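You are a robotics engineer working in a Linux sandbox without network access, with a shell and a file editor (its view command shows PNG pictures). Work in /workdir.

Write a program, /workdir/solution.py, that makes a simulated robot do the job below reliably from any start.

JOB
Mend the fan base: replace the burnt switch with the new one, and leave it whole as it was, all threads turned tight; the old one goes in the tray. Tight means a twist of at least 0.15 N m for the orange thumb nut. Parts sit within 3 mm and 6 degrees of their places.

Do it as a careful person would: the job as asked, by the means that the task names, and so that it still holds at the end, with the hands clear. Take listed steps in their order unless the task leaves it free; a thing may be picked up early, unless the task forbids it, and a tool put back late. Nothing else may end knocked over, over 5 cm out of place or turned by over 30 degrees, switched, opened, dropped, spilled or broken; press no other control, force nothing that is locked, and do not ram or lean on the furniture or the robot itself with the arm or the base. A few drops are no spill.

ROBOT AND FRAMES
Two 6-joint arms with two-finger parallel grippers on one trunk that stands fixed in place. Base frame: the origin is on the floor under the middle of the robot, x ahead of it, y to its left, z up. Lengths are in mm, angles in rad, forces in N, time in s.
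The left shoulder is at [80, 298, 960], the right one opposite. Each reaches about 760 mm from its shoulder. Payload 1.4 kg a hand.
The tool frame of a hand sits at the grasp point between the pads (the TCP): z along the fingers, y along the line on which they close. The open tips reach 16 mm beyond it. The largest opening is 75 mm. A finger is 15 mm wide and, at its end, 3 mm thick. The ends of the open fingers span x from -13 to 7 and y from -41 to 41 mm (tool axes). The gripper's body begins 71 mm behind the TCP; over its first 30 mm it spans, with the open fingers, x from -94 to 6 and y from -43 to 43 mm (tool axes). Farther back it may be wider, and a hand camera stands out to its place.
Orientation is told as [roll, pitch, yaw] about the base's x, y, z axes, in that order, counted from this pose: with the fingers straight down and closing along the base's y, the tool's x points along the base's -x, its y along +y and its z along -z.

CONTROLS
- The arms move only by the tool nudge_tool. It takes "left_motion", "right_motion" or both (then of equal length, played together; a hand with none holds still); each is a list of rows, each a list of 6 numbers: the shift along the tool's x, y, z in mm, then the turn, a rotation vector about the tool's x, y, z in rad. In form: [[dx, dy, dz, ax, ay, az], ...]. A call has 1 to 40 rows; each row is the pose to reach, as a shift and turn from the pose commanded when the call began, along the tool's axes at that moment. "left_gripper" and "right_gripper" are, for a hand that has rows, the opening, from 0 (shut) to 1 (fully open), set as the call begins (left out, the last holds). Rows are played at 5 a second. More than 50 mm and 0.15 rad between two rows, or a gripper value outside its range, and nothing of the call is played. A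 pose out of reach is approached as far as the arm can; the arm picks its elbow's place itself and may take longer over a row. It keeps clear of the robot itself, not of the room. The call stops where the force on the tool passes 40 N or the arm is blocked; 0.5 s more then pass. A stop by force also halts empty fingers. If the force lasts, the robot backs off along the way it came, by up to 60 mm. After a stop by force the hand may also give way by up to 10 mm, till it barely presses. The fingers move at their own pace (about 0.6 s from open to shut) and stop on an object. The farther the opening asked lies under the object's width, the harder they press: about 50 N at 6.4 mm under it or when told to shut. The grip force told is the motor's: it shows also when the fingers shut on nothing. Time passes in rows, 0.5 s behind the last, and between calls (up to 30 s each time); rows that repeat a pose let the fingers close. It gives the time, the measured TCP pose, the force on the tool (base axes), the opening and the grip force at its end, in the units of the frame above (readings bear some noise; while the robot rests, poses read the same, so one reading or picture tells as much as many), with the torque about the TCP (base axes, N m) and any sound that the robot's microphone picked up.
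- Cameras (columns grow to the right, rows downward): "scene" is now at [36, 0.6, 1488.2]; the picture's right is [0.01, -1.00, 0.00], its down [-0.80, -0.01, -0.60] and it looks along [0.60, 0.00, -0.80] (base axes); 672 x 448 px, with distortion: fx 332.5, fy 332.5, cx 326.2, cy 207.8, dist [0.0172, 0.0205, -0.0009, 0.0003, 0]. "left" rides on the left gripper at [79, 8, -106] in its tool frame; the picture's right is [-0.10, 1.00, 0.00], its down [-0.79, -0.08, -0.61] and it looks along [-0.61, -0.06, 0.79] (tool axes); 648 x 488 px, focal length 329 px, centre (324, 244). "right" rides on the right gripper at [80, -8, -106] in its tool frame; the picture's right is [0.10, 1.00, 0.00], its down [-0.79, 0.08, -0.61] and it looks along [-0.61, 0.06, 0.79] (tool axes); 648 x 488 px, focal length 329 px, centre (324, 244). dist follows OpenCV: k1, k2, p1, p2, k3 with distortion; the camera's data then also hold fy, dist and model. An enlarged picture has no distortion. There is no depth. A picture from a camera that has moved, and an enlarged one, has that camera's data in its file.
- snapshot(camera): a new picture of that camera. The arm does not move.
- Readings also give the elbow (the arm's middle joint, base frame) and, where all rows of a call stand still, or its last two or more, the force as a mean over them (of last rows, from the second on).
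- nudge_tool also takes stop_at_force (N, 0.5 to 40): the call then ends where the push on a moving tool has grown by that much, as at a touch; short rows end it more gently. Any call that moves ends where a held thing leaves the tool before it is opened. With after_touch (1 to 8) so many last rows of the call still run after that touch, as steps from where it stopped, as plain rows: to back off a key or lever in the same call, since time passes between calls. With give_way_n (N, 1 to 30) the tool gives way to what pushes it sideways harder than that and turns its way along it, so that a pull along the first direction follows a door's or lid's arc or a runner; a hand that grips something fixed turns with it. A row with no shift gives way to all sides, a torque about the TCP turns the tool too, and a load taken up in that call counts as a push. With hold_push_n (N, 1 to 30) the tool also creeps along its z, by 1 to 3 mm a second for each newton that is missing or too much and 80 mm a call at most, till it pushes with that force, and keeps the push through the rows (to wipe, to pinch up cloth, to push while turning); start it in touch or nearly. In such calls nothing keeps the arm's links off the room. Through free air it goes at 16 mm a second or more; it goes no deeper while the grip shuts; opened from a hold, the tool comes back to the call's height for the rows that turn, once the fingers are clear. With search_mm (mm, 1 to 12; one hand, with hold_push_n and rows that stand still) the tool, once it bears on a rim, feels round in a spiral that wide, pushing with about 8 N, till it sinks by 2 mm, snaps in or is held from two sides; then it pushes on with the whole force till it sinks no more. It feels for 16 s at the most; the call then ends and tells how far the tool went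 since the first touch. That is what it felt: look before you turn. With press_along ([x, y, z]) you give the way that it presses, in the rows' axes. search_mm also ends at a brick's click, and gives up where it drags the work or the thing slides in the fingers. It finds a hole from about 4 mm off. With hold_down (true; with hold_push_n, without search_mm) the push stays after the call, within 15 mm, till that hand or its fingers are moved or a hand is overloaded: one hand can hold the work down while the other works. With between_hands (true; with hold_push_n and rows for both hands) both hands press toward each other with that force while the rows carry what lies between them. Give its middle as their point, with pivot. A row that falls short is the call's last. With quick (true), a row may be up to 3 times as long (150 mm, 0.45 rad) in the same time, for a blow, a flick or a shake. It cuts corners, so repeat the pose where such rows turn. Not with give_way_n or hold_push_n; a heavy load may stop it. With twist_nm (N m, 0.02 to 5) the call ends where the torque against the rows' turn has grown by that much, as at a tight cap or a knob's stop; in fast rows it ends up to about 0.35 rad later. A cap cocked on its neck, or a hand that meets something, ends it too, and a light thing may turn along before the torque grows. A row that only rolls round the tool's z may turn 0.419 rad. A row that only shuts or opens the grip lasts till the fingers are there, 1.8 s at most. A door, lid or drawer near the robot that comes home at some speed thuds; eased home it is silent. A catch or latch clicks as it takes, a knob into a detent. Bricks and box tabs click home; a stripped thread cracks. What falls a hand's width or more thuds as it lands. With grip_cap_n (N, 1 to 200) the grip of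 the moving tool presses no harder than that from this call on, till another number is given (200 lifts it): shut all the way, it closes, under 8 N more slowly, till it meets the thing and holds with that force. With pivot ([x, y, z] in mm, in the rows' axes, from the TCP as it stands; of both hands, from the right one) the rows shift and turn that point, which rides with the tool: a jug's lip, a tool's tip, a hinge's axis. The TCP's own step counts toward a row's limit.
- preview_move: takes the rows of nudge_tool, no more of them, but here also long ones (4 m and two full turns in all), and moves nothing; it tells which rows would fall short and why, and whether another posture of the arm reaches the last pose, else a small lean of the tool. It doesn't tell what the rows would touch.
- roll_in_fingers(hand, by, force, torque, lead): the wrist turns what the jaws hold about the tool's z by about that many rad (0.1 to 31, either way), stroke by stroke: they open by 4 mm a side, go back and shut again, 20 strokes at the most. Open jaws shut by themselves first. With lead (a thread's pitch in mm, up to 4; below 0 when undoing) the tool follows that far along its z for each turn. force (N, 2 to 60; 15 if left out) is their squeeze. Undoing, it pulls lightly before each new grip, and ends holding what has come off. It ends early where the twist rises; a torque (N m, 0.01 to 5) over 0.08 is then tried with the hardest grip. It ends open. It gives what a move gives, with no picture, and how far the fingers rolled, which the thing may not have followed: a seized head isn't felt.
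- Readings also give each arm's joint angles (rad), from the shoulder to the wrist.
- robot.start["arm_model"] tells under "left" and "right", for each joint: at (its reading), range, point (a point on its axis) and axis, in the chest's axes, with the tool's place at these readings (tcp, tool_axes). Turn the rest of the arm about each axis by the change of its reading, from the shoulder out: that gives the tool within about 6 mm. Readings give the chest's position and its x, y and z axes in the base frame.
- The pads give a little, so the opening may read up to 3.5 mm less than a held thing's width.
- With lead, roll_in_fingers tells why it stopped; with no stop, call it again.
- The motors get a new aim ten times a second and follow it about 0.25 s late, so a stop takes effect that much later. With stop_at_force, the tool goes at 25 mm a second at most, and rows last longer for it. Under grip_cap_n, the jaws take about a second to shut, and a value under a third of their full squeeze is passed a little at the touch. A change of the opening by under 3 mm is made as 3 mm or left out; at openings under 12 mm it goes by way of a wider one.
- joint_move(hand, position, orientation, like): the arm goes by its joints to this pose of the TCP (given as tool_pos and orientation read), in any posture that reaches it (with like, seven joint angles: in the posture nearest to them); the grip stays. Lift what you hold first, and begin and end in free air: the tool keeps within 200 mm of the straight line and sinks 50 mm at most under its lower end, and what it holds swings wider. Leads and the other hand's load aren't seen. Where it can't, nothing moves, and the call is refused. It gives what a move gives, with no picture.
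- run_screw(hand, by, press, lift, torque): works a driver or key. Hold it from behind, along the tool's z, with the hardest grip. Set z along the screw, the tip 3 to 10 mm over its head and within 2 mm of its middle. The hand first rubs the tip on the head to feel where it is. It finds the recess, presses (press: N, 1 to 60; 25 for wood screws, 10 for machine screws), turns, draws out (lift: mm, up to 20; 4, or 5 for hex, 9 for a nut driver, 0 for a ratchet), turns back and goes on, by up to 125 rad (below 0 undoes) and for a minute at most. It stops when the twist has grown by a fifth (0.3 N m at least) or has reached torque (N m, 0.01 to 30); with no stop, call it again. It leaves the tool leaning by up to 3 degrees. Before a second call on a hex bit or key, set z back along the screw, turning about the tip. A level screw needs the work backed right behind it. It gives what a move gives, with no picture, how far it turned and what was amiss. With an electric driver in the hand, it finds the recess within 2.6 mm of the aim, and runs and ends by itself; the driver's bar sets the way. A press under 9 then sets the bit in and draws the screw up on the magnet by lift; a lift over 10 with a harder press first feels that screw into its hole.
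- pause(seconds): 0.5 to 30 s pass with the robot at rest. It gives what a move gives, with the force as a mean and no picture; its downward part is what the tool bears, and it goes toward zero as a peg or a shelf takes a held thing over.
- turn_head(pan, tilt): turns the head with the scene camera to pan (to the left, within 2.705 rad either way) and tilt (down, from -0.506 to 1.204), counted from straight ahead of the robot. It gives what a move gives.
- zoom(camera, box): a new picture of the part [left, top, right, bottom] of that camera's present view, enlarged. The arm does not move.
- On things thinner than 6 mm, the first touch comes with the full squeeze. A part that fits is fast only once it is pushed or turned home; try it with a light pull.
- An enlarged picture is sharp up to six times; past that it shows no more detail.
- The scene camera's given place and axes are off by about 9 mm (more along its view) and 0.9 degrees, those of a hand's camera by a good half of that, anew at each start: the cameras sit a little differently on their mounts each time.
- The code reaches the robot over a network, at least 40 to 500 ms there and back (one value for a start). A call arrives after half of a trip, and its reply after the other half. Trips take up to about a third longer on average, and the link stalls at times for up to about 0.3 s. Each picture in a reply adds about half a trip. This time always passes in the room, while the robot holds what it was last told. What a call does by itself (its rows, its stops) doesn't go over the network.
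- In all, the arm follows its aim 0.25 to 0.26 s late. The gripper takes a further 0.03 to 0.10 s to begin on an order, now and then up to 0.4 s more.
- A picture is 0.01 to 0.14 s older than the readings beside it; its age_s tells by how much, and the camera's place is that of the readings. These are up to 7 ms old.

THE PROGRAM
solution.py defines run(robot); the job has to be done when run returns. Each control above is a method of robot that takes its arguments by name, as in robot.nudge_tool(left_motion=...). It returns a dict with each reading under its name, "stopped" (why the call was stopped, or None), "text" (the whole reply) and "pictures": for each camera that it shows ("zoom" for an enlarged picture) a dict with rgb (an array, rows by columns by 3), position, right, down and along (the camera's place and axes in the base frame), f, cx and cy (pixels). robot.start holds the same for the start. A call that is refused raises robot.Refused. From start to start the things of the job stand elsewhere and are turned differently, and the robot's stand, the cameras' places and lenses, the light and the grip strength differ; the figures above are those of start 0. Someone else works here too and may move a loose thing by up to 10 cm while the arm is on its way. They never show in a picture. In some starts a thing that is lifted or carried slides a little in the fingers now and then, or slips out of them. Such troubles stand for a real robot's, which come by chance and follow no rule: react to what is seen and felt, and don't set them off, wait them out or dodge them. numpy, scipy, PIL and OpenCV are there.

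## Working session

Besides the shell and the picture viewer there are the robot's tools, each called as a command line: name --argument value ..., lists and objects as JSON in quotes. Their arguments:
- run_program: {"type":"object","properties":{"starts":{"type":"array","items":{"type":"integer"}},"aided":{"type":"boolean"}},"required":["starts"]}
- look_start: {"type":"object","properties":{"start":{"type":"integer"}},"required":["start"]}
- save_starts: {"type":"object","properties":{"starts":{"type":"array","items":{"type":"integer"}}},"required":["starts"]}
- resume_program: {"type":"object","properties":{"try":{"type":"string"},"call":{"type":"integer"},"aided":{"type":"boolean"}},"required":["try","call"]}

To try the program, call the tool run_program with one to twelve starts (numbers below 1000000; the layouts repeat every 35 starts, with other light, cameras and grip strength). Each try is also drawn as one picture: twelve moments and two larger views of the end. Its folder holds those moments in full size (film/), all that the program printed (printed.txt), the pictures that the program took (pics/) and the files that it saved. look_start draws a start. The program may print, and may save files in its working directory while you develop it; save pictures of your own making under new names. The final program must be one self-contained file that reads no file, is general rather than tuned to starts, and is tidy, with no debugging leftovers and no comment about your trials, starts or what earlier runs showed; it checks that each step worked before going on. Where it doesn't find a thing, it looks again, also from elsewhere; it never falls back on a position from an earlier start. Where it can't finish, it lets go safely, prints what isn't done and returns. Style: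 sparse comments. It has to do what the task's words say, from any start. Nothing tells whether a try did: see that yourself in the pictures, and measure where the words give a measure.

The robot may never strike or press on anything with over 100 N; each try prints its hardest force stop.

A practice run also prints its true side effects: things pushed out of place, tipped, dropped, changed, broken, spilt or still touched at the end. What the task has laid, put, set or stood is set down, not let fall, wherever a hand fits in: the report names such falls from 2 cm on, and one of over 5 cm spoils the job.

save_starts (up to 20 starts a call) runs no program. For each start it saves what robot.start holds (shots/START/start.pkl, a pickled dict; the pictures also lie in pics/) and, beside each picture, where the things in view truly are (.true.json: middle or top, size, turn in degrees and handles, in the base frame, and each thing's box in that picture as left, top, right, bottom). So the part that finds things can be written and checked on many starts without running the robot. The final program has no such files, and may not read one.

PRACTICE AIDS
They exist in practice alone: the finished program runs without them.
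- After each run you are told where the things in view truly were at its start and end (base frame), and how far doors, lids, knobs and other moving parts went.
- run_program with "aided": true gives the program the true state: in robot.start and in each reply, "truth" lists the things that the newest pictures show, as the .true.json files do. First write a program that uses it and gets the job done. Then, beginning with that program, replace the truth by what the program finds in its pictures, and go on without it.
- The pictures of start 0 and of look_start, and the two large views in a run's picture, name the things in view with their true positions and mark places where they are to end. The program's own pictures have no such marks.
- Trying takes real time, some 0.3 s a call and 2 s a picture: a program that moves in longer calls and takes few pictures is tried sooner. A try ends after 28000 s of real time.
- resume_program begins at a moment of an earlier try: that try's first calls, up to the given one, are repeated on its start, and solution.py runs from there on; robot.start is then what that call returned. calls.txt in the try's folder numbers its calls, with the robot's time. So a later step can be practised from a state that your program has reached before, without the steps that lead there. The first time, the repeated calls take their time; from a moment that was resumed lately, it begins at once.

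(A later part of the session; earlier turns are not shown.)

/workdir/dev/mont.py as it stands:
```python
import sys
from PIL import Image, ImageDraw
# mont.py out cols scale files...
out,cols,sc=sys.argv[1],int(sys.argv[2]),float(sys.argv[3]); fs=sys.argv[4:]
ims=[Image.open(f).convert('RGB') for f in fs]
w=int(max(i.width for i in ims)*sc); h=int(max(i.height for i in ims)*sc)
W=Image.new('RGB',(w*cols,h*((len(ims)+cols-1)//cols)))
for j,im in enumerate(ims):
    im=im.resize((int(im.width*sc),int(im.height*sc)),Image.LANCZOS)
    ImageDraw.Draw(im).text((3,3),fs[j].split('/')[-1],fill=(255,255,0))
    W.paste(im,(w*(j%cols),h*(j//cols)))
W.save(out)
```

```bash
cd /workdir; ls runs; tail -n +4 runs/013_start0/log.txt | cut -c1-420; python3 dev/mont.py dev/a.png 3 0.9 $(for d in $(ls -d runs/* | tail -12); do ls $d/pics/*scene.png | tail -1; done)
```

```text
003_start0
004_start4
005_start4
006_start4
007_start1
007_start17
007_start4
007_start5
008_start4
009_start4
010_start4
011_start4
012_start4
013_start0
013_start10
013_start11
013_start15
013_start16
013_start17
013_start18
013_start21
013_start26
013_start3
013_start5
013_start7
100 0 0 760 left hand would fall short: row 3 (row 3: the arm would meet the robot's body; short by 78.0 mm and 0.0 rad; no clear posture reaches the last pose from here)
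100 0 0 820 left hand would fall short: row 3 (row 3: the arm would meet the robot's body; short by 76.0 mm and 0.0 rad; no clear posture reaches the last pose from here)
100 0 0 900 every row is in reach
100 -90 0 760 left hand would fall short: row 3 (row 3: the arm would meet the robot's body; short by 132.0 mm and 0.0 rad; no clear posture reaches the last pose from here)
100 -90 0 820 left hand would fall short: row 3 (row 3: the arm would meet the robot's body; short by 120.0 mm and 0.0 rad; no clear posture reaches the last pose from here)
100 -90 0 900 every row is in reach
100 -45 -30 760 left hand would fall short: row 1, 2, 3 (row 1: joint 4 at its end (1 is at the shoulder); short by 293.0 mm and 1.292 rad; no clear posture reaches the last pose from here)
100 -45 -30 820 left hand would fall short: row 1, 2, 3 (row 1: joint 4 at its end (1 is at the shoulder); short by 293.0 mm and 1.292 rad; no clear posture reaches the last pose from here)
100 -45 -30 900 left hand would fall short: row 1, 2, 3 (row 1: joint 4 at its end (1 is at the shoulder); short by 293.0 mm and 1.292 rad; another posture of the arm reaches the last pose)
300 0 0 760 left hand would fall short: row 3 (row 3: the arm would meet the robot's body; short by 108.0 mm and 0.0 rad; no clear posture reaches the last pose from here)
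300 0 0 820 left hand would fall short: row 3 (row 3: the arm would meet the robot's body; short by 129.0 mm and 0.0 rad; no clear posture reaches the last pose from here)
300 0 0 900 left hand would fall short: row 3 (row 3: the arm would meet the robot's body; short by 113.0 mm and 0.0 rad; no clear posture reaches the last pose from here)
300 -90 0 760 left hand would fall short: row 3 (row 3: the arm would meet the robot's body; short by 130.0 mm and 0.0 rad; no clear posture reaches the last pose from here)
300 -90 0 820 left hand would fall short: row 3 (row 3: the arm would meet the robot's body; short by 118.0 mm and 0.0 rad; no clear posture reaches the last pose from here)
300 -90 0 900 left hand would fall short: row 3 (row 3: the arm would meet the robot's body; short by 91.0 mm and 0.0 rad; no clear posture reaches the last pose from here)
300 -45 -30 760 left hand would fall short: row 1, 2, 3 (row 1: joint 4 at its end (1 is at the shoulder); short by 106.0 mm and 1.292 rad; no clear posture reaches the last pose from here)
300 -45 -30 820 left hand would fall short: row 1, 2, 3 (row 1: joint 4 at its end (1 is at the shoulder); short by 106.0 mm and 1.292 rad; no clear posture reaches the last pose from here)
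300 -45 -30 900 left hand would fall short: row 1, 2, 3 (row 1: joint 4 at its end (1 is at the shoulder); short by 106.0 mm and 1.292 rad; no clear posture reaches the last pose from here)
560 0 0 760 left hand would fall short: row 1 (row 1: joint 4 at its end (1 is at the shoulder); short by 20.0 mm and 0.052 rad; another posture of the arm reaches the last pose)
560 0 0 820 left hand would fall short: row 1 (row 1: joint 4 at its end (1 is at the shoulder); short by 20.0 mm and 0.052 rad; another posture of the arm reaches the last pose)
560 0 0 900 left hand would fall short: row 1 (row 1: joint 4 at its end (1 is at the shoulder); short by 20.0 mm and 0.052 rad; another posture of the arm reaches the last pose)
560 90 0 760 left hand would fall short: row 1 (row 1: joint 4 at its end (1 is at the shoulder); short by 12.0 mm and 0.07 rad; another posture of the arm reaches the last pose)
560 90 0 820 left hand would fall short: row 1 (row 1: joint 4 at its end (1 is at the shoulder); short by 12.0 mm and 0.07 rad; another posture of the arm reaches the last pose)
560 90 0 900 left hand would fall short: row 1 (row 1: joint 4 at its end (1 is at the shoulder); short by 12.0 mm and 0.07 rad; another posture of the arm reaches the last pose)
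560 -45 -30 760 left hand would fall short: row 1 (row 1: joint 4 at its end (1 is at the shoulder); short by 157.0 mm and 1.292 rad; another posture of the arm reaches the last pose)
560 -45 -30 820 left hand would fall short: row 1 (row 1: joint 4 at its end (1 is at the shoulder); short by 157.0 mm and 1.292 rad; another posture of the arm reaches the last pose)
560 -45 -30 900 left hand would fall short: row 1, 2 (row 1: joint 4 at its end (1 is at the shoulder); short by 157.0 mm and 1.292 rad; another posture of the arm reaches the last pose)
{'stopped': None, 'text': 'left hand would fall short: row 1, 2 (row 1: joint 4 at its end (1 is at the shoulder); short by 157.0 mm and 1.292 rad; another posture of the arm reaches the last pose)', 'left hand would fall short': 'row 1, 2 (row 1: joint 4 at its end (1 is at the shoulder); short by 157.0 mm and 1.292 rad; another posture of the arm reaches the last pose)', 'truth': [{'name': 'black base cover', 'cent
```

View /workdir/dev/a.png

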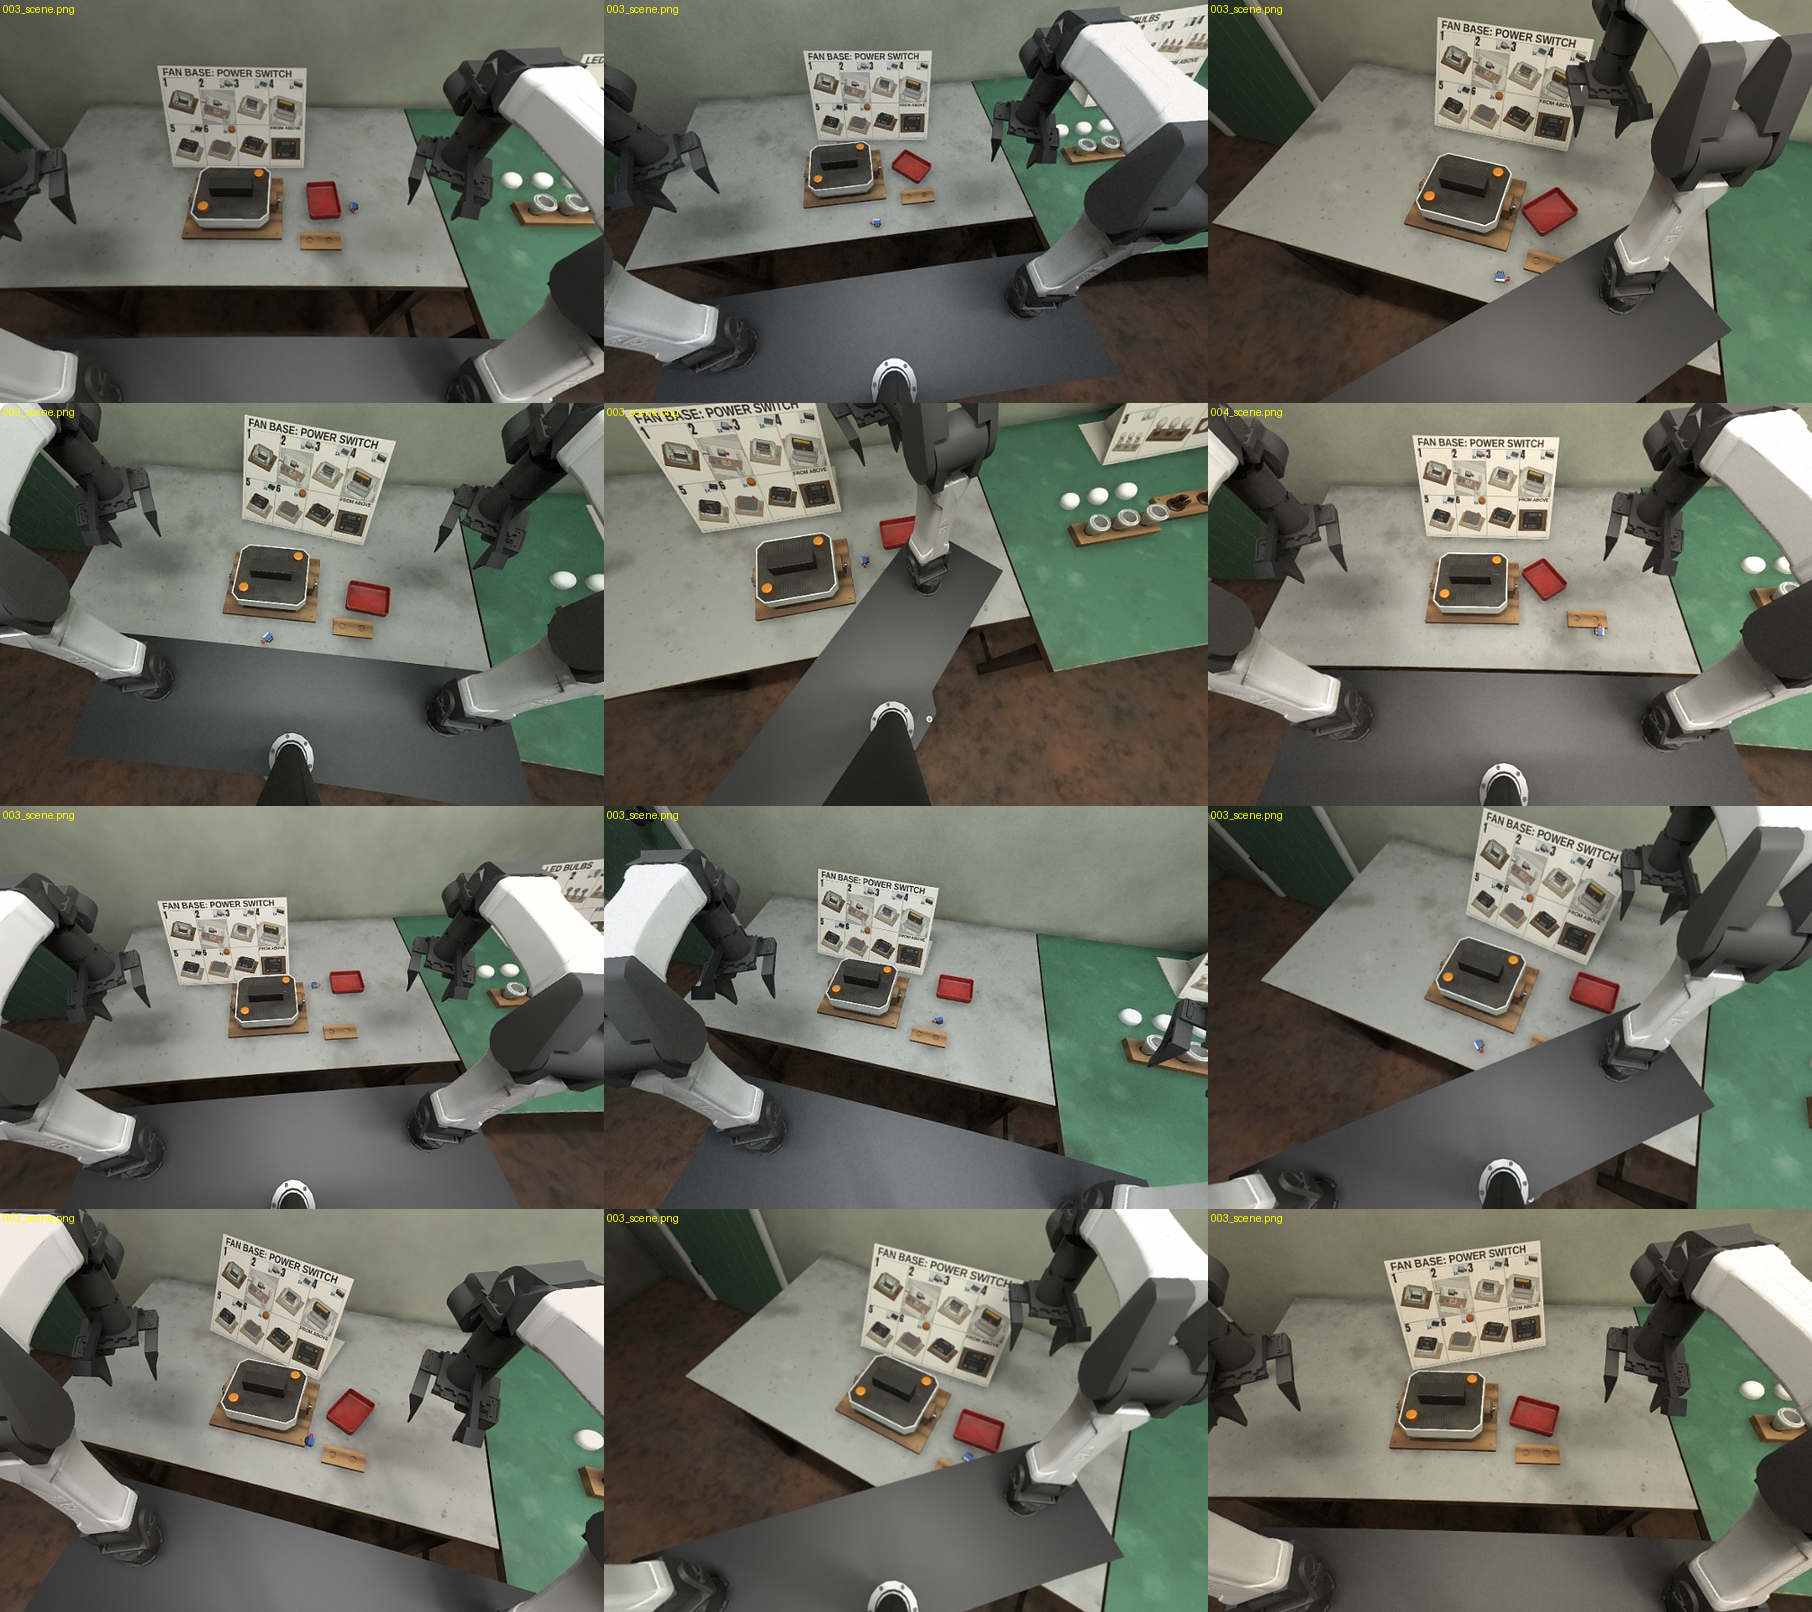

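```bash
cd /workdir && wc -l src/* dev/* && cat src/a_geom.py src/b_kin.py
```

```text
     179 src/a_geom.py
      88 src/b_kin.py
     205 src/c_vis.py
     131 src/e_arm.py
   15086 dev/a.png
    3900 dev/b.png
      59 dev/ba.py
      31 dev/devlog.py
      31 dev/exp0.py
      36 dev/exp1.py
      19 dev/fingerpar.pkl
       8 dev/io_.py
     100 dev/kin.py
      84 dev/lib.py
      18 dev/m1.pkl
      15 dev/m1.py
      16 dev/m2.pkl
      31 dev/m2.py
      23 dev/main.py
       1 dev/mk.sh
      21 dev/models.py
      12 dev/mont.py
   17254 dev/scenes0.png
   18026 dev/scenes1.png
   16685 dev/scenes2.png
      18 dev/summ.py
      11 dev/t1.py
      23 dev/t2.py
      29 dev/t3.py
      37 dev/t4.py
      21 dev/t5.py
      28 dev/t6.py
     209 dev/vis.py
   72435 total
"""Replaces the burnt switch of the fan base. Lengths in mm, angles in rad, poses as 4 x 4 matrices."""
import cv2
import numpy as np
from scipy import ndimage
from scipy.spatial import ConvexHull
from scipy.spatial.transform import Rotation

UP = np.array([0., 0., 1.])
DEG = np.pi / 180


class Trouble(Exception):
    """A step did not work."""


# ---------------------------------------------------------------- geometry

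def rot(v):
    return cv2.Rodrigues(np.array(v, float))[0]


def rotvec(R):
    return Rotation.from_matrix(R).as_rotvec()


def rz(a):
    c, s = np.cos(a), np.sin(a)
    return np.array([[c, -s, 0], [s, c, 0], [0, 0, 1.]])


def ry(a):
    c, s = np.cos(a), np.sin(a)
    return np.array([[c, 0, s], [0, 1., 0], [-s, 0, c]])


def rx(a):
    c, s = np.cos(a), np.sin(a)
    return np.array([[1., 0, 0], [0, c, -s], [0, s, c]])


def pose(R=None, p=(0, 0, 0)):
    T = np.eye(4)
    if R is not None:
        T[:3, :3] = R
    T[:3, 3] = p
    return T


def shift(x=0., y=0., z=0.):
    return pose(None, (x, y, z))


def twist(x):
    return pose(rot(x[3:]), x[:3])


def untwist(T):
    return np.r_[T[:3, 3], rotvec(T[:3, :3])]


def inv(T):
    return pose(T[:3, :3].T, -T[:3, :3].T @ T[:3, 3])


def apply(T, P):
    return np.asarray(P, float) @ T[:3, :3].T + T[:3, 3]


def unit(v):
    return np.asarray(v, float) / np.linalg.norm(v)


def wrap(a):
    return (a + np.pi) % (2 * np.pi) - np.pi


def heading(T):
    return np.arctan2(T[1, 0] - T[0, 1], T[0, 0] + T[1, 1])


def tilt(T):
    return np.arccos(np.clip(T[2, 2], -1, 1))


def levelled(T):
    return pose(rz(heading(T)), T[:3, 3])


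def gap(A, B):
    """How far apart two poses are, as a length and an angle."""
    return np.linalg.norm(A[:3, 3] - B[:3, 3]), np.linalg.norm(rotvec(A[:3, :3].T @ B[:3, :3]))


def blend(A, B, t):
    return pose(A[:3, :3] @ rot(rotvec(A[:3, :3].T @ B[:3, :3]) * t), A[:3, 3] + (B[:3, 3] - A[:3, 3]) * t)


def between(A, B, step=20., turn=0.1):
    d, a = gap(A, B)
    n = int(max(1, np.ceil(d / step), np.ceil(a / turn)))
    return [blend(A, B, i / n) for i in range(1, n + 1)]


def span(half, step):
    n = int(np.ceil(half / step - 1e-6))
    return np.arange(-n, n + 1) * step


def grid_moves(xs=(0,), ys=(0,), zs=(0,), turns=(0,)):
    g = np.array(np.meshgrid(xs, ys, zs, turns, indexing='ij'), float).reshape(4, -1)
    M = np.tile(np.eye(4), (g.shape[1], 1, 1))
    M[:, :3, 3] = g[:3].T
    M[:, 0, 0] = M[:, 1, 1] = np.cos(g[3])
    M[:, 1, 0], M[:, 0, 1] = np.sin(g[3]), -np.sin(g[3])
    return M


def outline(hx, hy, z, cut=0., at=(0, 0)):
    """The corners of a level rectangle, anticlockwise, cut off if so asked."""
    pts = [(hx, hy - cut), (hx - cut, hy), (cut - hx, hy), (-hx, hy - cut)] if cut else [(hx, hy), (-hx, hy)]
    pts = np.r_[pts, np.negative(pts)] + at
    return np.c_[pts, np.full(len(pts), float(z))]


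class Solid:
    """A convex body."""

    def __init__(self, corners, planes=None):
        self.corners = np.asarray(corners, float)
        self.planes = np.unique(ConvexHull(self.corners).equations.round(6), axis=0) if planes is None else planes
        self.middle = self.corners.mean(0)
        self.radius = np.linalg.norm(self.corners - self.middle, axis=1).max()

    def at(self, T):
        return Solid(apply(T, self.corners), self.planes @ inv(T))

    def distance(self, P):
        return (P @ self.planes[:, :3].T + self.planes[:, 3]).max(-1)

    def hides(self, eye, P, slack=0.):
        a = self.planes[:, :3] @ eye + self.planes[:, 3] - slack
        b = (P - eye) @ self.planes[:, :3].T
        t = -a / np.where(np.abs(b) < 1e-9, 1e-9, b)
        enter = np.where(b < 0, t, 0).max(1)
        leave = np.where(b >= 0, t, 1).min(1)
        return enter < np.minimum(leave, 1)

    def skin(self, step):
        """Points all over the surface."""
        pts = [self.corners]
        for a, b, c in self.corners[ConvexHull(self.corners).simplices]:
            n = int(np.ceil(max(np.linalg.norm(b - a), np.linalg.norm(c - a), np.linalg.norm(c - b)) / step))
            i, j = np.triu_indices(n + 1)
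            pts.append(a + np.outer(i / n, b - a) + np.outer(1 - j / n, c - a))
        pts = np.concatenate(pts)
        return pts[np.unique(np.round(pts / (0.7 * step)), axis=0, return_index=True)[1]]


def block(hx, hy, z0, z1, at=(0, 0), cut=0.):
    return Solid(np.r_[outline(hx, hy, z0, cut, at), outline(hx, hy, z1, cut, at)])


def post(r, z0, z1, at=(0, 0)):
    return block(r, r, z0, z1, at, 0.586 * r)


def placed(solids, T):
    return [s.at(T) for s in solids]


def clearance(P, solids, enough=30.):
    """The least distance from the points to the solids, up to enough."""
    best = enough
    middle = (P.min(0) + P.max(0)) / 2
    radius = np.linalg.norm(P.max(0) - middle)
    for s in solids:
        if s.distance(middle) < radius + best:
            best = min(best, s.distance(P).min())
    return best


# ---------------------------------------------------------------- the robot's build

SIDE = {'left': 1., 'right': -1.}
FINGERS_DOWN = np.diag([-1., 1., -1.])
Q_LOW = np.array([-2.583, -1.536, 0.035, -1.536, 0.035, -2.059])
Q_HIGH = np.array([3.019, 2.059, 3.054, 1.536, 3.107, 2.059])
UPPER_ARM, FOREARM, FOREARM_ANGLE, WRIST = 264., np.hypot(245, 60), np.arctan2(60, 245), 74.
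WRIST_TO_TCP = np.array([44., 0., 166.3])
TOLD_MOUNT = {'left': pose(rot([-0.4962, -0.5473, 1.6021]), [79.47, 7.77, -105.6]),
              'right': pose(rot([-0.5332, -0.4836, 1.4159]), [79.47, -7.77, -105.6])}


def shoulder(hand):
    return np.array([60., 300. * SIDE[hand], 960.])


def tool_axes(yaw, lean=0.):
    """Fingers down and turned by yaw, with their tips leaning ahead by lean."""
    return rz(yaw) @ ry(-lean) @ FINGERS_DOWN


def arm_points(hand, q):
    """The tool's pose, and the places of the elbow and the two wrist joints."""
    s = SIDE[hand]
    A = rz(-s * q[0])
    rise = np.pi / 2 - q[1]
    fore = rise - q[2] + FOREARM_ANGLE
    pitch = q[1] + q[2] + q[3] - np.pi / 2
    links = np.array([[20 + UPPER_ARM * np.cos(rise), 0, UPPER_ARM * np.sin(rise)],
                      [FOREARM * np.cos(fore), 0, FOREARM * np.sin(fore)],
                      [WRIST * np.cos(pitch), 0, -WRIST * np.sin(pitch)]])
    joints = shoulder(hand) + np.cumsum(links, 0) @ A.T
    R = A @ ry(pitch - np.pi / 2) @ rx(s * (q[4] - np.pi / 2)) @ rz(s * q[5]) @ FINGERS_DOWN
    return pose(R, joints[2] + R @ WRIST_TO_TCP), joints


def forward(hand, q):
    return arm_points(hand, q)[0]


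def solve_arm(hand, T):
    """The joint angles for a tool pose, and how much farther the arm could stretch."""
    s = SIDE[hand]
    w = T[:3, 3] - T[:3, :3] @ WRIST_TO_TCP - shoulder(hand)
    azimuth = np.arctan2(w[1], w[0])
    L = rz(-azimuth) @ T[:3, :3]
    pitch = np.arctan2(-L[2, 2], L[0, 2])
    x, z = np.hypot(w[0], w[1]) - 20. - WRIST * np.cos(pitch), w[2] + WRIST * np.sin(pitch)
    d = np.hypot(x, z)
    bend = np.arccos(np.clip((d * d - UPPER_ARM ** 2 - FOREARM ** 2) / (2 * UPPER_ARM * FOREARM), -1, 1))
    lift = np.pi / 2 - np.arctan2(z, x) - np.arctan2(FOREARM * np.sin(bend), UPPER_ARM + FOREARM * np.cos(bend))
    elbow = bend + FOREARM_ANGLE
    hinge = np.array([-np.sin(pitch), 0, -np.cos(pitch)])
    q = [-s * azimuth, lift, elbow, pitch - lift - elbow + np.pi / 2, np.pi / 2 + s * np.arcsin(np.clip(L[1, 2], -1, 1)),
         s * np.arctan2(hinge @ L[:, 1], hinge @ L[:, 0])]
    return np.array(q), UPPER_ARM + FOREARM - d


def jacobian(hand, q):
    """The tool's motion, in its own axes, for each joint's."""
    back = inv(forward(hand, q))
    return np.array([untwist(back @ forward(hand, q + 1e-4 * e)) / 1e-4 for e in np.eye(6)]).T


# z, the back edge's x, and the thickness
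FINGER_PROFILE = [(16., -4.5, 3.), (-10., -30., 7.5), (-34., -55., 17.), (-49., -94., 25.), (-66., -94., 25.)]


def finger_piece(a, b, side):
    return Solid([(x, side * y, z) for z, back, thick in (a, b) for x in (back, 6.5) for y in (0, thick)])


FINGER = {side: [finger_piece(a, b, side) for a, b in zip(FINGER_PROFILE, FINGER_PROFILE[1:])] for side in (1, -1)}
FINGER_SKIN = {side: np.concatenate([s.skin(step) for s, step in zip(FINGER[side], (4, 6, 9, 14))]) for side in (1, -1)}
PALM = [block(50, 45, -101, -62, (-44, 0)), post(32, -170, -101, (-44, 0))]
PALM_SKIN = np.concatenate([s.skin(14) for s in PALM + [block(50, 8, -128, -112, (30, 0))]])
CAMERA_SKIN = block(16, 16, -24, 4).skin(8)


def hand_solids(width):
    return PALM + [s.at(shift(y=side * width / 2)) for side in (1, -1) for s in FINGER[side]]


def hand_skin(hand, width):
    return np.concatenate([FINGER_SKIN[1] + [0, width / 2, 0], FINGER_SKIN[-1] - [0, width / 2, 0], PALM_SKIN,
                           apply(TOLD_MOUNT[hand], CAMERA_SKIN)])
```

```bash
cd /workdir && cat src/c_vis.py src/e_arm.py
```

```text
# ---------------------------------------------------------------- pictures

LAYERS = {'grey': lambda r, g, b: (r + g + b) / 3, 'warm': lambda r, g, b: r - b, 'blue': lambda r, g, b: b - r,
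          'red': lambda r, g, b: r - g, 'pale': lambda r, g, b: np.minimum(r, b)}


class View:
    """A picture. told is the camera's place as the robot gives it, cam the best estimate of it."""

    def __init__(self, pic):
        self.rgb = np.ascontiguousarray(pic['rgb'])
        self.f, self.c = float(pic['f']), np.array([pic['cx'], pic['cy']], float) - 0.5
        if pic.get('dist') is not None:
            lens = np.array([[self.f, 0, self.c[0]], [0, pic.get('fy', self.f), self.c[1]], [0, 0, 1]])
            flat = lens.copy()
            flat[1, 1] = self.f
            self.rgb = cv2.undistort(self.rgb, lens, np.array(pic['dist'], float), None, flat)
        self.h, self.w = self.rgb.shape[:2]
        axes = np.c_[pic['right'], pic['down'], pic['along']]
        self.told = pose(Rotation.from_matrix(axes).as_matrix(), pic['position'])
        self.cam = self.told
        self.hand = []
        self.cache = {}

    def project(self, Pc):
        Pc = np.asarray(Pc, float)
        return Pc[..., :2] / np.maximum(Pc[..., 2:], 1.) * self.f + self.c

    def pixel(self, P):
        return self.project(apply(inv(self.cam), P))

    def on_plane(self, uv, z):
        uv = (np.asarray(uv, float) - self.c) / self.f
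        d = np.concatenate([uv, np.ones(uv.shape[:-1] + (1,))], -1) @ self.cam[:3, :3].T
        return self.cam[:3, 3] + d * ((z - self.cam[2, 3]) / np.minimum(d[..., 2:], -1e-3))

    def inside(self, uv, margin=2):
        return (uv > margin).all(-1) & (uv < np.array([self.w, self.h]) - 1 - margin).all(-1)

    def shows(self, Pc, blockers=()):
        """Which points, given in the camera's frame, are in plain sight."""
        seen = self.inside(self.project(Pc)) & (Pc[:, 2] > 10)
        for s in self.hand:
            seen &= ~s.hides(np.zeros(3), Pc, 0.5)
        for s in blockers:
            seen &= ~s.hides(np.zeros(3), Pc, -0.3)
        return seen

    def layer(self, name):
        if name not in self.cache:
            self.cache[name] = LAYERS[name](*cv2.GaussianBlur(self.rgb.astype(np.float32), (0, 0), 0.7).transpose(2, 0, 1))
        return self.cache[name]

    def slopes(self, name, blur):
        if (name, blur) not in self.cache:
            im = cv2.GaussianBlur(self.layer(name), (0, 0), blur)
            g = np.dstack([cv2.Sobel(im, cv2.CV_32F, 1, 0), cv2.Sobel(im, cv2.CV_32F, 0, 1)]) * (blur / 8)
            self.cache[name, blur] = g / (np.linalg.norm(g, axis=2, keepdims=True) + 4)
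        return self.cache[name, blur]

    def sample(self, name, uv):
        uv = np.asarray(uv, np.float32)
        flat = uv.reshape(-1, uv.shape[-2], 2)
        return cv2.remap(self.layer(name), flat[..., 0], flat[..., 1], cv2.INTER_LINEAR,
                         borderMode=cv2.BORDER_REPLICATE).reshape(uv.shape[:-1])


class Edges:
    """Points along a thing's edges: place, direction, the side on which the layer is higher, and that layer."""

    def __init__(self):
        self.P, self.D, self.B, self.layer = np.zeros((0, 3)), np.zeros((0, 3)), np.zeros((0, 3)), np.zeros(0, 'U6')

    def add(self, P, D, B, layer):
        self.P = np.r_[self.P, P]
        self.D = np.r_[self.D, np.broadcast_to(D, P.shape)]
        self.B = np.r_[self.B, np.broadcast_to(B, P.shape)]
        self.layer = np.r_[self.layer, np.broadcast_to(layer, len(P))]
        return self

    def line(self, a, b, high=(0, 0, 0), layer='grey', n=8):
        a, b = np.array(a, float), np.array(b, float)
        t = (np.arange(n)[:, None] + 0.75) / (n + 0.5)
        return self.add(a + (b - a) * t, unit(b - a), np.array(high, float), layer)

    def loop(self, corners, inward, layer='grey', step=4.):
        """A level outline; inward is 1 if the inside is higher, -1 if lower, 0 if it may be either."""
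        for a, b in zip(corners, np.roll(corners, -1, 0)):
            self.line(a, b, inward * np.cross(UP, unit(b - a)), layer, max(2, int(np.linalg.norm(b - a) / step + 0.3)))
        return self

    def ring(self, middle, r, inward, layer='grey', n=24):
        a = np.arange(n) * 2 * np.pi / n
        out = np.c_[np.cos(a), np.sin(a), 0 * a]
        return self.add(middle + r * out, np.cross(UP, out), -inward * out, layer)

    def join(self, other, T=np.eye(4)):
        return self.add(apply(T, other.P), other.D @ T[:3, :3].T, other.B @ T[:3, :3].T, other.layer)

    def only(self, keep):
        return Edges().add(self.P[keep], self.D[keep], self.B[keep], self.layer[keep])

    def seen(self, view, T, blockers=()):
        """The part in plain sight, with the thing at T and the blockers in the camera's frame."""
        return self.only(view.shows(apply(T, self.P), blockers))


def match_edges(view, e, T, reach):
    """For each point: the best step in the picture within reach, the edge's normal and a weight."""
    Pc = apply(T, e.P)
    uv = view.project(Pc)
    t = view.project(Pc + e.D @ T[:3, :3].T * 0.1) - uv
    t /= np.maximum(np.linalg.norm(t, axis=1, keepdims=True), 1e-9)
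    n = np.c_[-t[:, 1], t[:, 0]]
    sign = np.sign(((view.project(Pc + e.B @ T[:3, :3].T * 0.1) - uv) * n).sum(1))[:, None]
    s = span(np.ceil(reach) + 1, 0.5)
    grid = uv[:, None, None] + span(1.5, 1.5)[:, None, None] * t[:, None, None] + s[:, None] * n[:, None, None]
    profile = np.zeros((len(uv), len(s)))
    for name in set(e.layer):
        profile[e.layer == name] = view.sample(name, grid[e.layer == name]).mean(1)
    g, s = profile[:, 2:] - profile[:, :-2], s[1:-1]
    g = np.where(sign == 0, np.abs(g), g * sign) * view.inside(uv)[:, None]
    peak = np.zeros_like(g)
    peak[:, 1:-1] = g[:, 1:-1] * ((g[:, 1:-1] >= g[:, :-2]) & (g[:, 1:-1] > g[:, 2:]) & (g[:, 1:-1] > 2))
    i, j = np.arange(len(g)), np.argmax(np.sqrt(np.abs(peak)) * np.exp(-0.5 * (s / reach) ** 2), 1)
    top, j = peak[i, j], np.clip(j, 1, len(s) - 2)
    a, b, c = g[i, j - 1], g[i, j], g[i, j + 1]
    off = s[j] + np.clip(0.25 * (a - c) / np.minimum(a - 2 * b + c, -1e-6), -0.5, 0.5)
    return uv + n * off[:, None], n, top / (top + 8.)


class Fit:
    """Moves a model (T takes it to the camera's frame) onto the picture's edges.

    spread is the covariance of the twist from the pose that was expected."""

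    def __init__(self, view, e, T, reaches, spread, expected=None):
        expected = T if expected is None else expected
        stiff = np.linalg.inv(np.diag(np.square(spread)) if np.ndim(spread) == 1 else spread)
        self.T, self.share, self.count, self.info = T, 0., 0, np.zeros((6, 6))
        if len(e.P) < 6:
            return
        for reach in reaches:
            q, n, w = match_edges(view, e, T, reach)
            scale = max(0.5, reach / 3)
            for _ in range(3):
                Pc = apply(T, e.P)
                r = ((view.project(Pc) - q) * n).sum(1)
                G = np.c_[n, -(n * Pc[:, :2]).sum(1) / Pc[:, 2]] * (view.f / Pc[:, 2:]) @ T[:3, :3]
                J = np.c_[G, np.cross(e.P, G)]
                weight = w / (1 + (r / scale) ** 2) ** 2 / (4 * scale ** 2)
                self.info = J.T @ (J * weight[:, None])
                T = T @ twist(np.linalg.solve(self.info + stiff, -J.T @ (weight * r) - stiff @ untwist(inv(expected) @ T)))
        self.good = (np.abs(r) < max(0.8, reaches[-1] / 3)) & (w > 0)
        self.T, self.share, self.count = T, self.good.mean(), int(self.good.sum())


def score_poses(view, e, Ts, blur=1.5):
    """How well the model's edges agree with the picture at each of many poses, from 0 to 1."""
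    if len(e.P) == 0:
        return np.zeros(len(Ts))
    scores = []
    P, D, B = (x.astype(np.float32) for x in (e.P, e.D, e.B))
    for chunk in np.array_split(np.asarray(Ts, np.float32), 1 + len(Ts) * max(len(P), 16) // 300000):
        Rt = chunk[:, :3, :3].transpose(0, 2, 1)
        Pc, Dc, Bc = P @ Rt + chunk[:, None, :3, 3], D @ Rt, B @ Rt
        xy = Pc[..., :2] / np.maximum(Pc[..., 2:], 1)
        t = Dc[..., :2] - xy * Dc[..., 2:]
        n = t[..., ::-1] * np.float32([-1, 1]) / (np.linalg.norm(t, axis=2, keepdims=True) + 1e-9)
        sign = np.sign((n * (Bc[..., :2] - xy * Bc[..., 2:])).sum(2))
        uv = (xy * view.f + view.c).astype(np.float32)
        total = 0
        for name in set(e.layer):
            k = e.layer == name
            s = (cv2.remap(view.slopes(name, blur), uv[:, k, 0], uv[:, k, 1], cv2.INTER_LINEAR) * n[:, k]).sum(2)
            total = total + (np.where(sign[:, k] == 0, s, np.maximum(s * sign[:, k], 0)) ** 2).sum(1)
        scores.append(total / len(P))
    return np.concatenate(scores)


def best_pose(view, e, Ts, blur=1.5, most=120):
    thinned = e.only(np.arange(len(e.P)) % (1 + len(e.P) // most) == 0)
    return Ts[score_poses(view, thinned, Ts, blur).argmax()]


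def finger_edges(width):
    e = Edges()
    for side in (1, -1):
        flip, out = np.array([1, side, 1]), np.array([0, side, 0])
        for a, b, sign, n in [((5.9, 3.45, 11.9), (5.85, 6.88, -7.1), 1, 10), ((6.23, 8.51, -14.1), (6.21, 19.86, -41.1), 1, 14),
                              ((6.57, 0.03, 16), (-4.64, -0.06, 16), -1, 5), ((-4.64, -0.06, 16), (-17.05, 0, 2.9), -1, 8),
                              ((-17.05, 0, 2.9), (-31.94, 0.94, -14.1), -1, 12)]:
            e.line(a * flip + out * width / 2, b * flip + out * width / 2, sign * out, n=n)
        e.line((6.57, side * (width / 2 + 0.3), 14.9), (6.57, side * (width / 2 + 2.2), 14.9), UP, n=3)
    return e


def find_mount(view, hand, width):
    """Where a hand's camera truly sits in the tool frame, from the outline of the fingers."""
    e, told = finger_edges(width), inv(TOLD_MOUNT[hand])
    T = best_pose(view, e, grid_moves(span(14, 1), span(14, 1), span(24, 3)) @ told)
    fit = Fit(view, e, T, [4, 3, 2, 2], (8, 8, 8, .007, .007, .007), told)
    return inv(fit.T), fit.share


# ---------------------------------------------------------------- one arm

def adjoint(T):
    R, p = T[:3, :3], T[:3, 3]
    return np.block([[R, np.cross(p, R.T).T], [np.zeros((3, 3)), R]])


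class Arm:
    """Moves an arm by true poses. Its readings are off by joint angles and a shift, which pictures keep track of."""

    def __init__(self, robot, hand):
        self.robot, self.hand = robot, hand
        self.mount = TOLD_MOUNT[hand]
        self.error = np.zeros(9)
        self.doubt = np.diag(np.square([.02, .02, .02, .04, .04, .04, 4, 4, 4]))
        self.fixed_at = None
        self.take(robot.start)
        self.cmd = self.reading

    def take(self, reply):
        h = self.hand
        self.reply = reply
        self.reading = pose(Rotation.from_euler('xyz', reply[h + '_orientation']).as_matrix() @ FINGERS_DOWN, reply[h + '_tool_pos'])
        self.width = reply[h + '_width']
        self.force = np.array(reply.get(h + '_mean force', reply[h + '_wrist_force']), float)
        self.torque = np.array(reply[h + '_ft_torque'], float)

    def true_of(self, reading):
        return shift(*self.error[6:]) @ forward(self.hand, solve_arm(self.hand, reading)[0] + self.error[:6])

    def joints_for(self, T):
        return solve_arm(self.hand, shift(*-self.error[6:]) @ T)[0] - self.error[:6]

    def reading_for(self, T):
        return forward(self.hand, self.joints_for(T))

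    @property
    def pose(self):
        return self.true_of(self.reading)

    def spare(self, T):
        """Positive if the arm reaches T with some stretch and some travel of each joint left."""
        q, stretch = solve_arm(self.hand, shift(*-self.error[6:]) @ T)
        q = q - self.error[:6]
        bend = q[2] - FOREARM_ANGLE
        return min((stretch - 2) / 100, bend - 0.12, np.minimum(q - Q_LOW, Q_HIGH - q).min() - 0.04)

    def send(self, commands, grip=None, **options):
        """Plays commanded poses; gives why the call was stopped, if it was."""
        for i in range(0, len(commands), 40):
            part = commands[i:i + 40]
            call = {self.hand + '_motion': [untwist(inv(self.cmd) @ P).tolist() for P in part]}
            if grip is not None:
                call[self.hand + '_gripper'] = float(np.clip(grip / 75, 0, 1))
            reply = self.robot.nudge_tool(**call, **options)
            self.take(reply)
            short = any(k.startswith(self.hand) and 'out of reach' in k for k in reply)
            self.cmd = self.reading if reply['stopped'] or short else part[-1]
            trace('send', self, len(part), grip, options)  # DEV
            if reply['stopped'] or short:
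                return reply['stopped'] or 'out of reach'
        return None

    def follow(self, poses, grip=None, wait=0, rest=0, step=20., turn=0.1, **options):
        """Goes through true poses on straight lines, after wait rows and before rest rows of standing still."""
        commands = [self.cmd] * wait
        last = self.cmd
        for T in poses:
            commands += between(last, self.reading_for(T), step, turn)
            last = commands[-1]
        return self.send(commands + [last] * rest, grip, **options)

    def grip(self, width, **options):
        self.send([self.cmd] * 2, width, **options)

    def settle(self, T, point=(0, 0, 0), near=0.6, tries=4):
        """Trims the command until the readings put the given point of the tool where T has it."""
        for _ in range(tries):
            now = self.pose
            miss = apply(T, point) - apply(now, point)
            lean = rotvec(T[:3, :3] @ now[:3, :3].T)
            if np.linalg.norm(miss) < near and np.linalg.norm(lean) < 0.8 * DEG:
                break
            R = rot(0.7 * lean) @ self.cmd[:3, :3]
            self.send(between(self.cmd, pose(R, apply(self.cmd, point) + 0.8 * miss - R @ point)) * 1)
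        return np.linalg.norm(apply(T, point) - apply(self.pose, point))

    def picture(self, box=None):
        if box is None:
            view = View(self.robot.snapshot(camera=self.hand)['pictures'][self.hand])
        else:
            view = View(self.robot.zoom(camera=self.hand, box=[int(x) for x in box])['pictures']['zoom'])
        self.reading = view.reading = view.told @ inv(TOLD_MOUNT[self.hand])
        view.cam = self.pose @ self.mount
        view.hand = placed(hand_solids(self.width), inv(self.mount))
        return view

    def sight(self, view, edges, place, blockers=()):
        """Corrects the arm's error by a fixed thing in the view: edges and blockers in its frame, at place."""
        doubt = self.doubt.copy()
        if self.fixed_at is not None:
            d, a = gap(self.fixed_at, view.reading)
            far = 0.3 + min(d / 100 + a, 2.)
            doubt += np.diag(np.square([.0025] * 6 + [0.6] * 3)) * far
        tool = self.true_of(view.reading)
        q = solve_arm(self.hand, view.reading)[0] + self.error[:6]
        J = -adjoint(inv(place) @ tool) @ np.c_[jacobian(self.hand, q), np.r_[tool[:3, :3].T, np.zeros((3, 3))]]
        spread = J @ doubt @ J.T
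        expected = inv(tool @ self.mount) @ place
        e = edges.seen(view, expected, placed(blockers, expected))
        T = expected
        wide = np.sqrt(spread[0, 0] + spread[1, 1]) > 6
        if wide:
            T = best_pose(view, e, expected @ grid_moves(span(30, 3), span(30, 3), span(12, 6), span(.08, .04)), 3)
            T = Fit(view, e, T, [12, 10, 6], spread * 9, expected).T
        else:
            T = best_pose(view, e, expected @ grid_moves(span(6, 1.5), span(6, 1.5), span(3, 3)), 2)
        fit = Fit(view, edges.seen(view, T, placed(blockers, T)), T, [6, 4, 2, 2], spread * 2, expected)
        trace('sight', self, view, fit, expected)  # DEV
        if fit.count < 40 or fit.share < 0.4:
            return False
        goal = place @ inv(fit.T) @ inv(self.mount)
        gain = doubt @ J.T @ np.linalg.inv(spread)
        for _ in range(3):
            self.error += gain @ untwist(inv(place) @ self.true_of(view.reading) @ inv(goal) @ place)
        self.doubt = np.linalg.inv(np.linalg.inv(doubt) + J.T @ np.linalg.inv(np.linalg.inv(fit.info + 1e-9 * np.eye(6)) + spread * 1e-3) @ J)
        self.fixed_at = view.reading
        view.cam = self.true_of(view.reading) @ self.mount
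        return True
```

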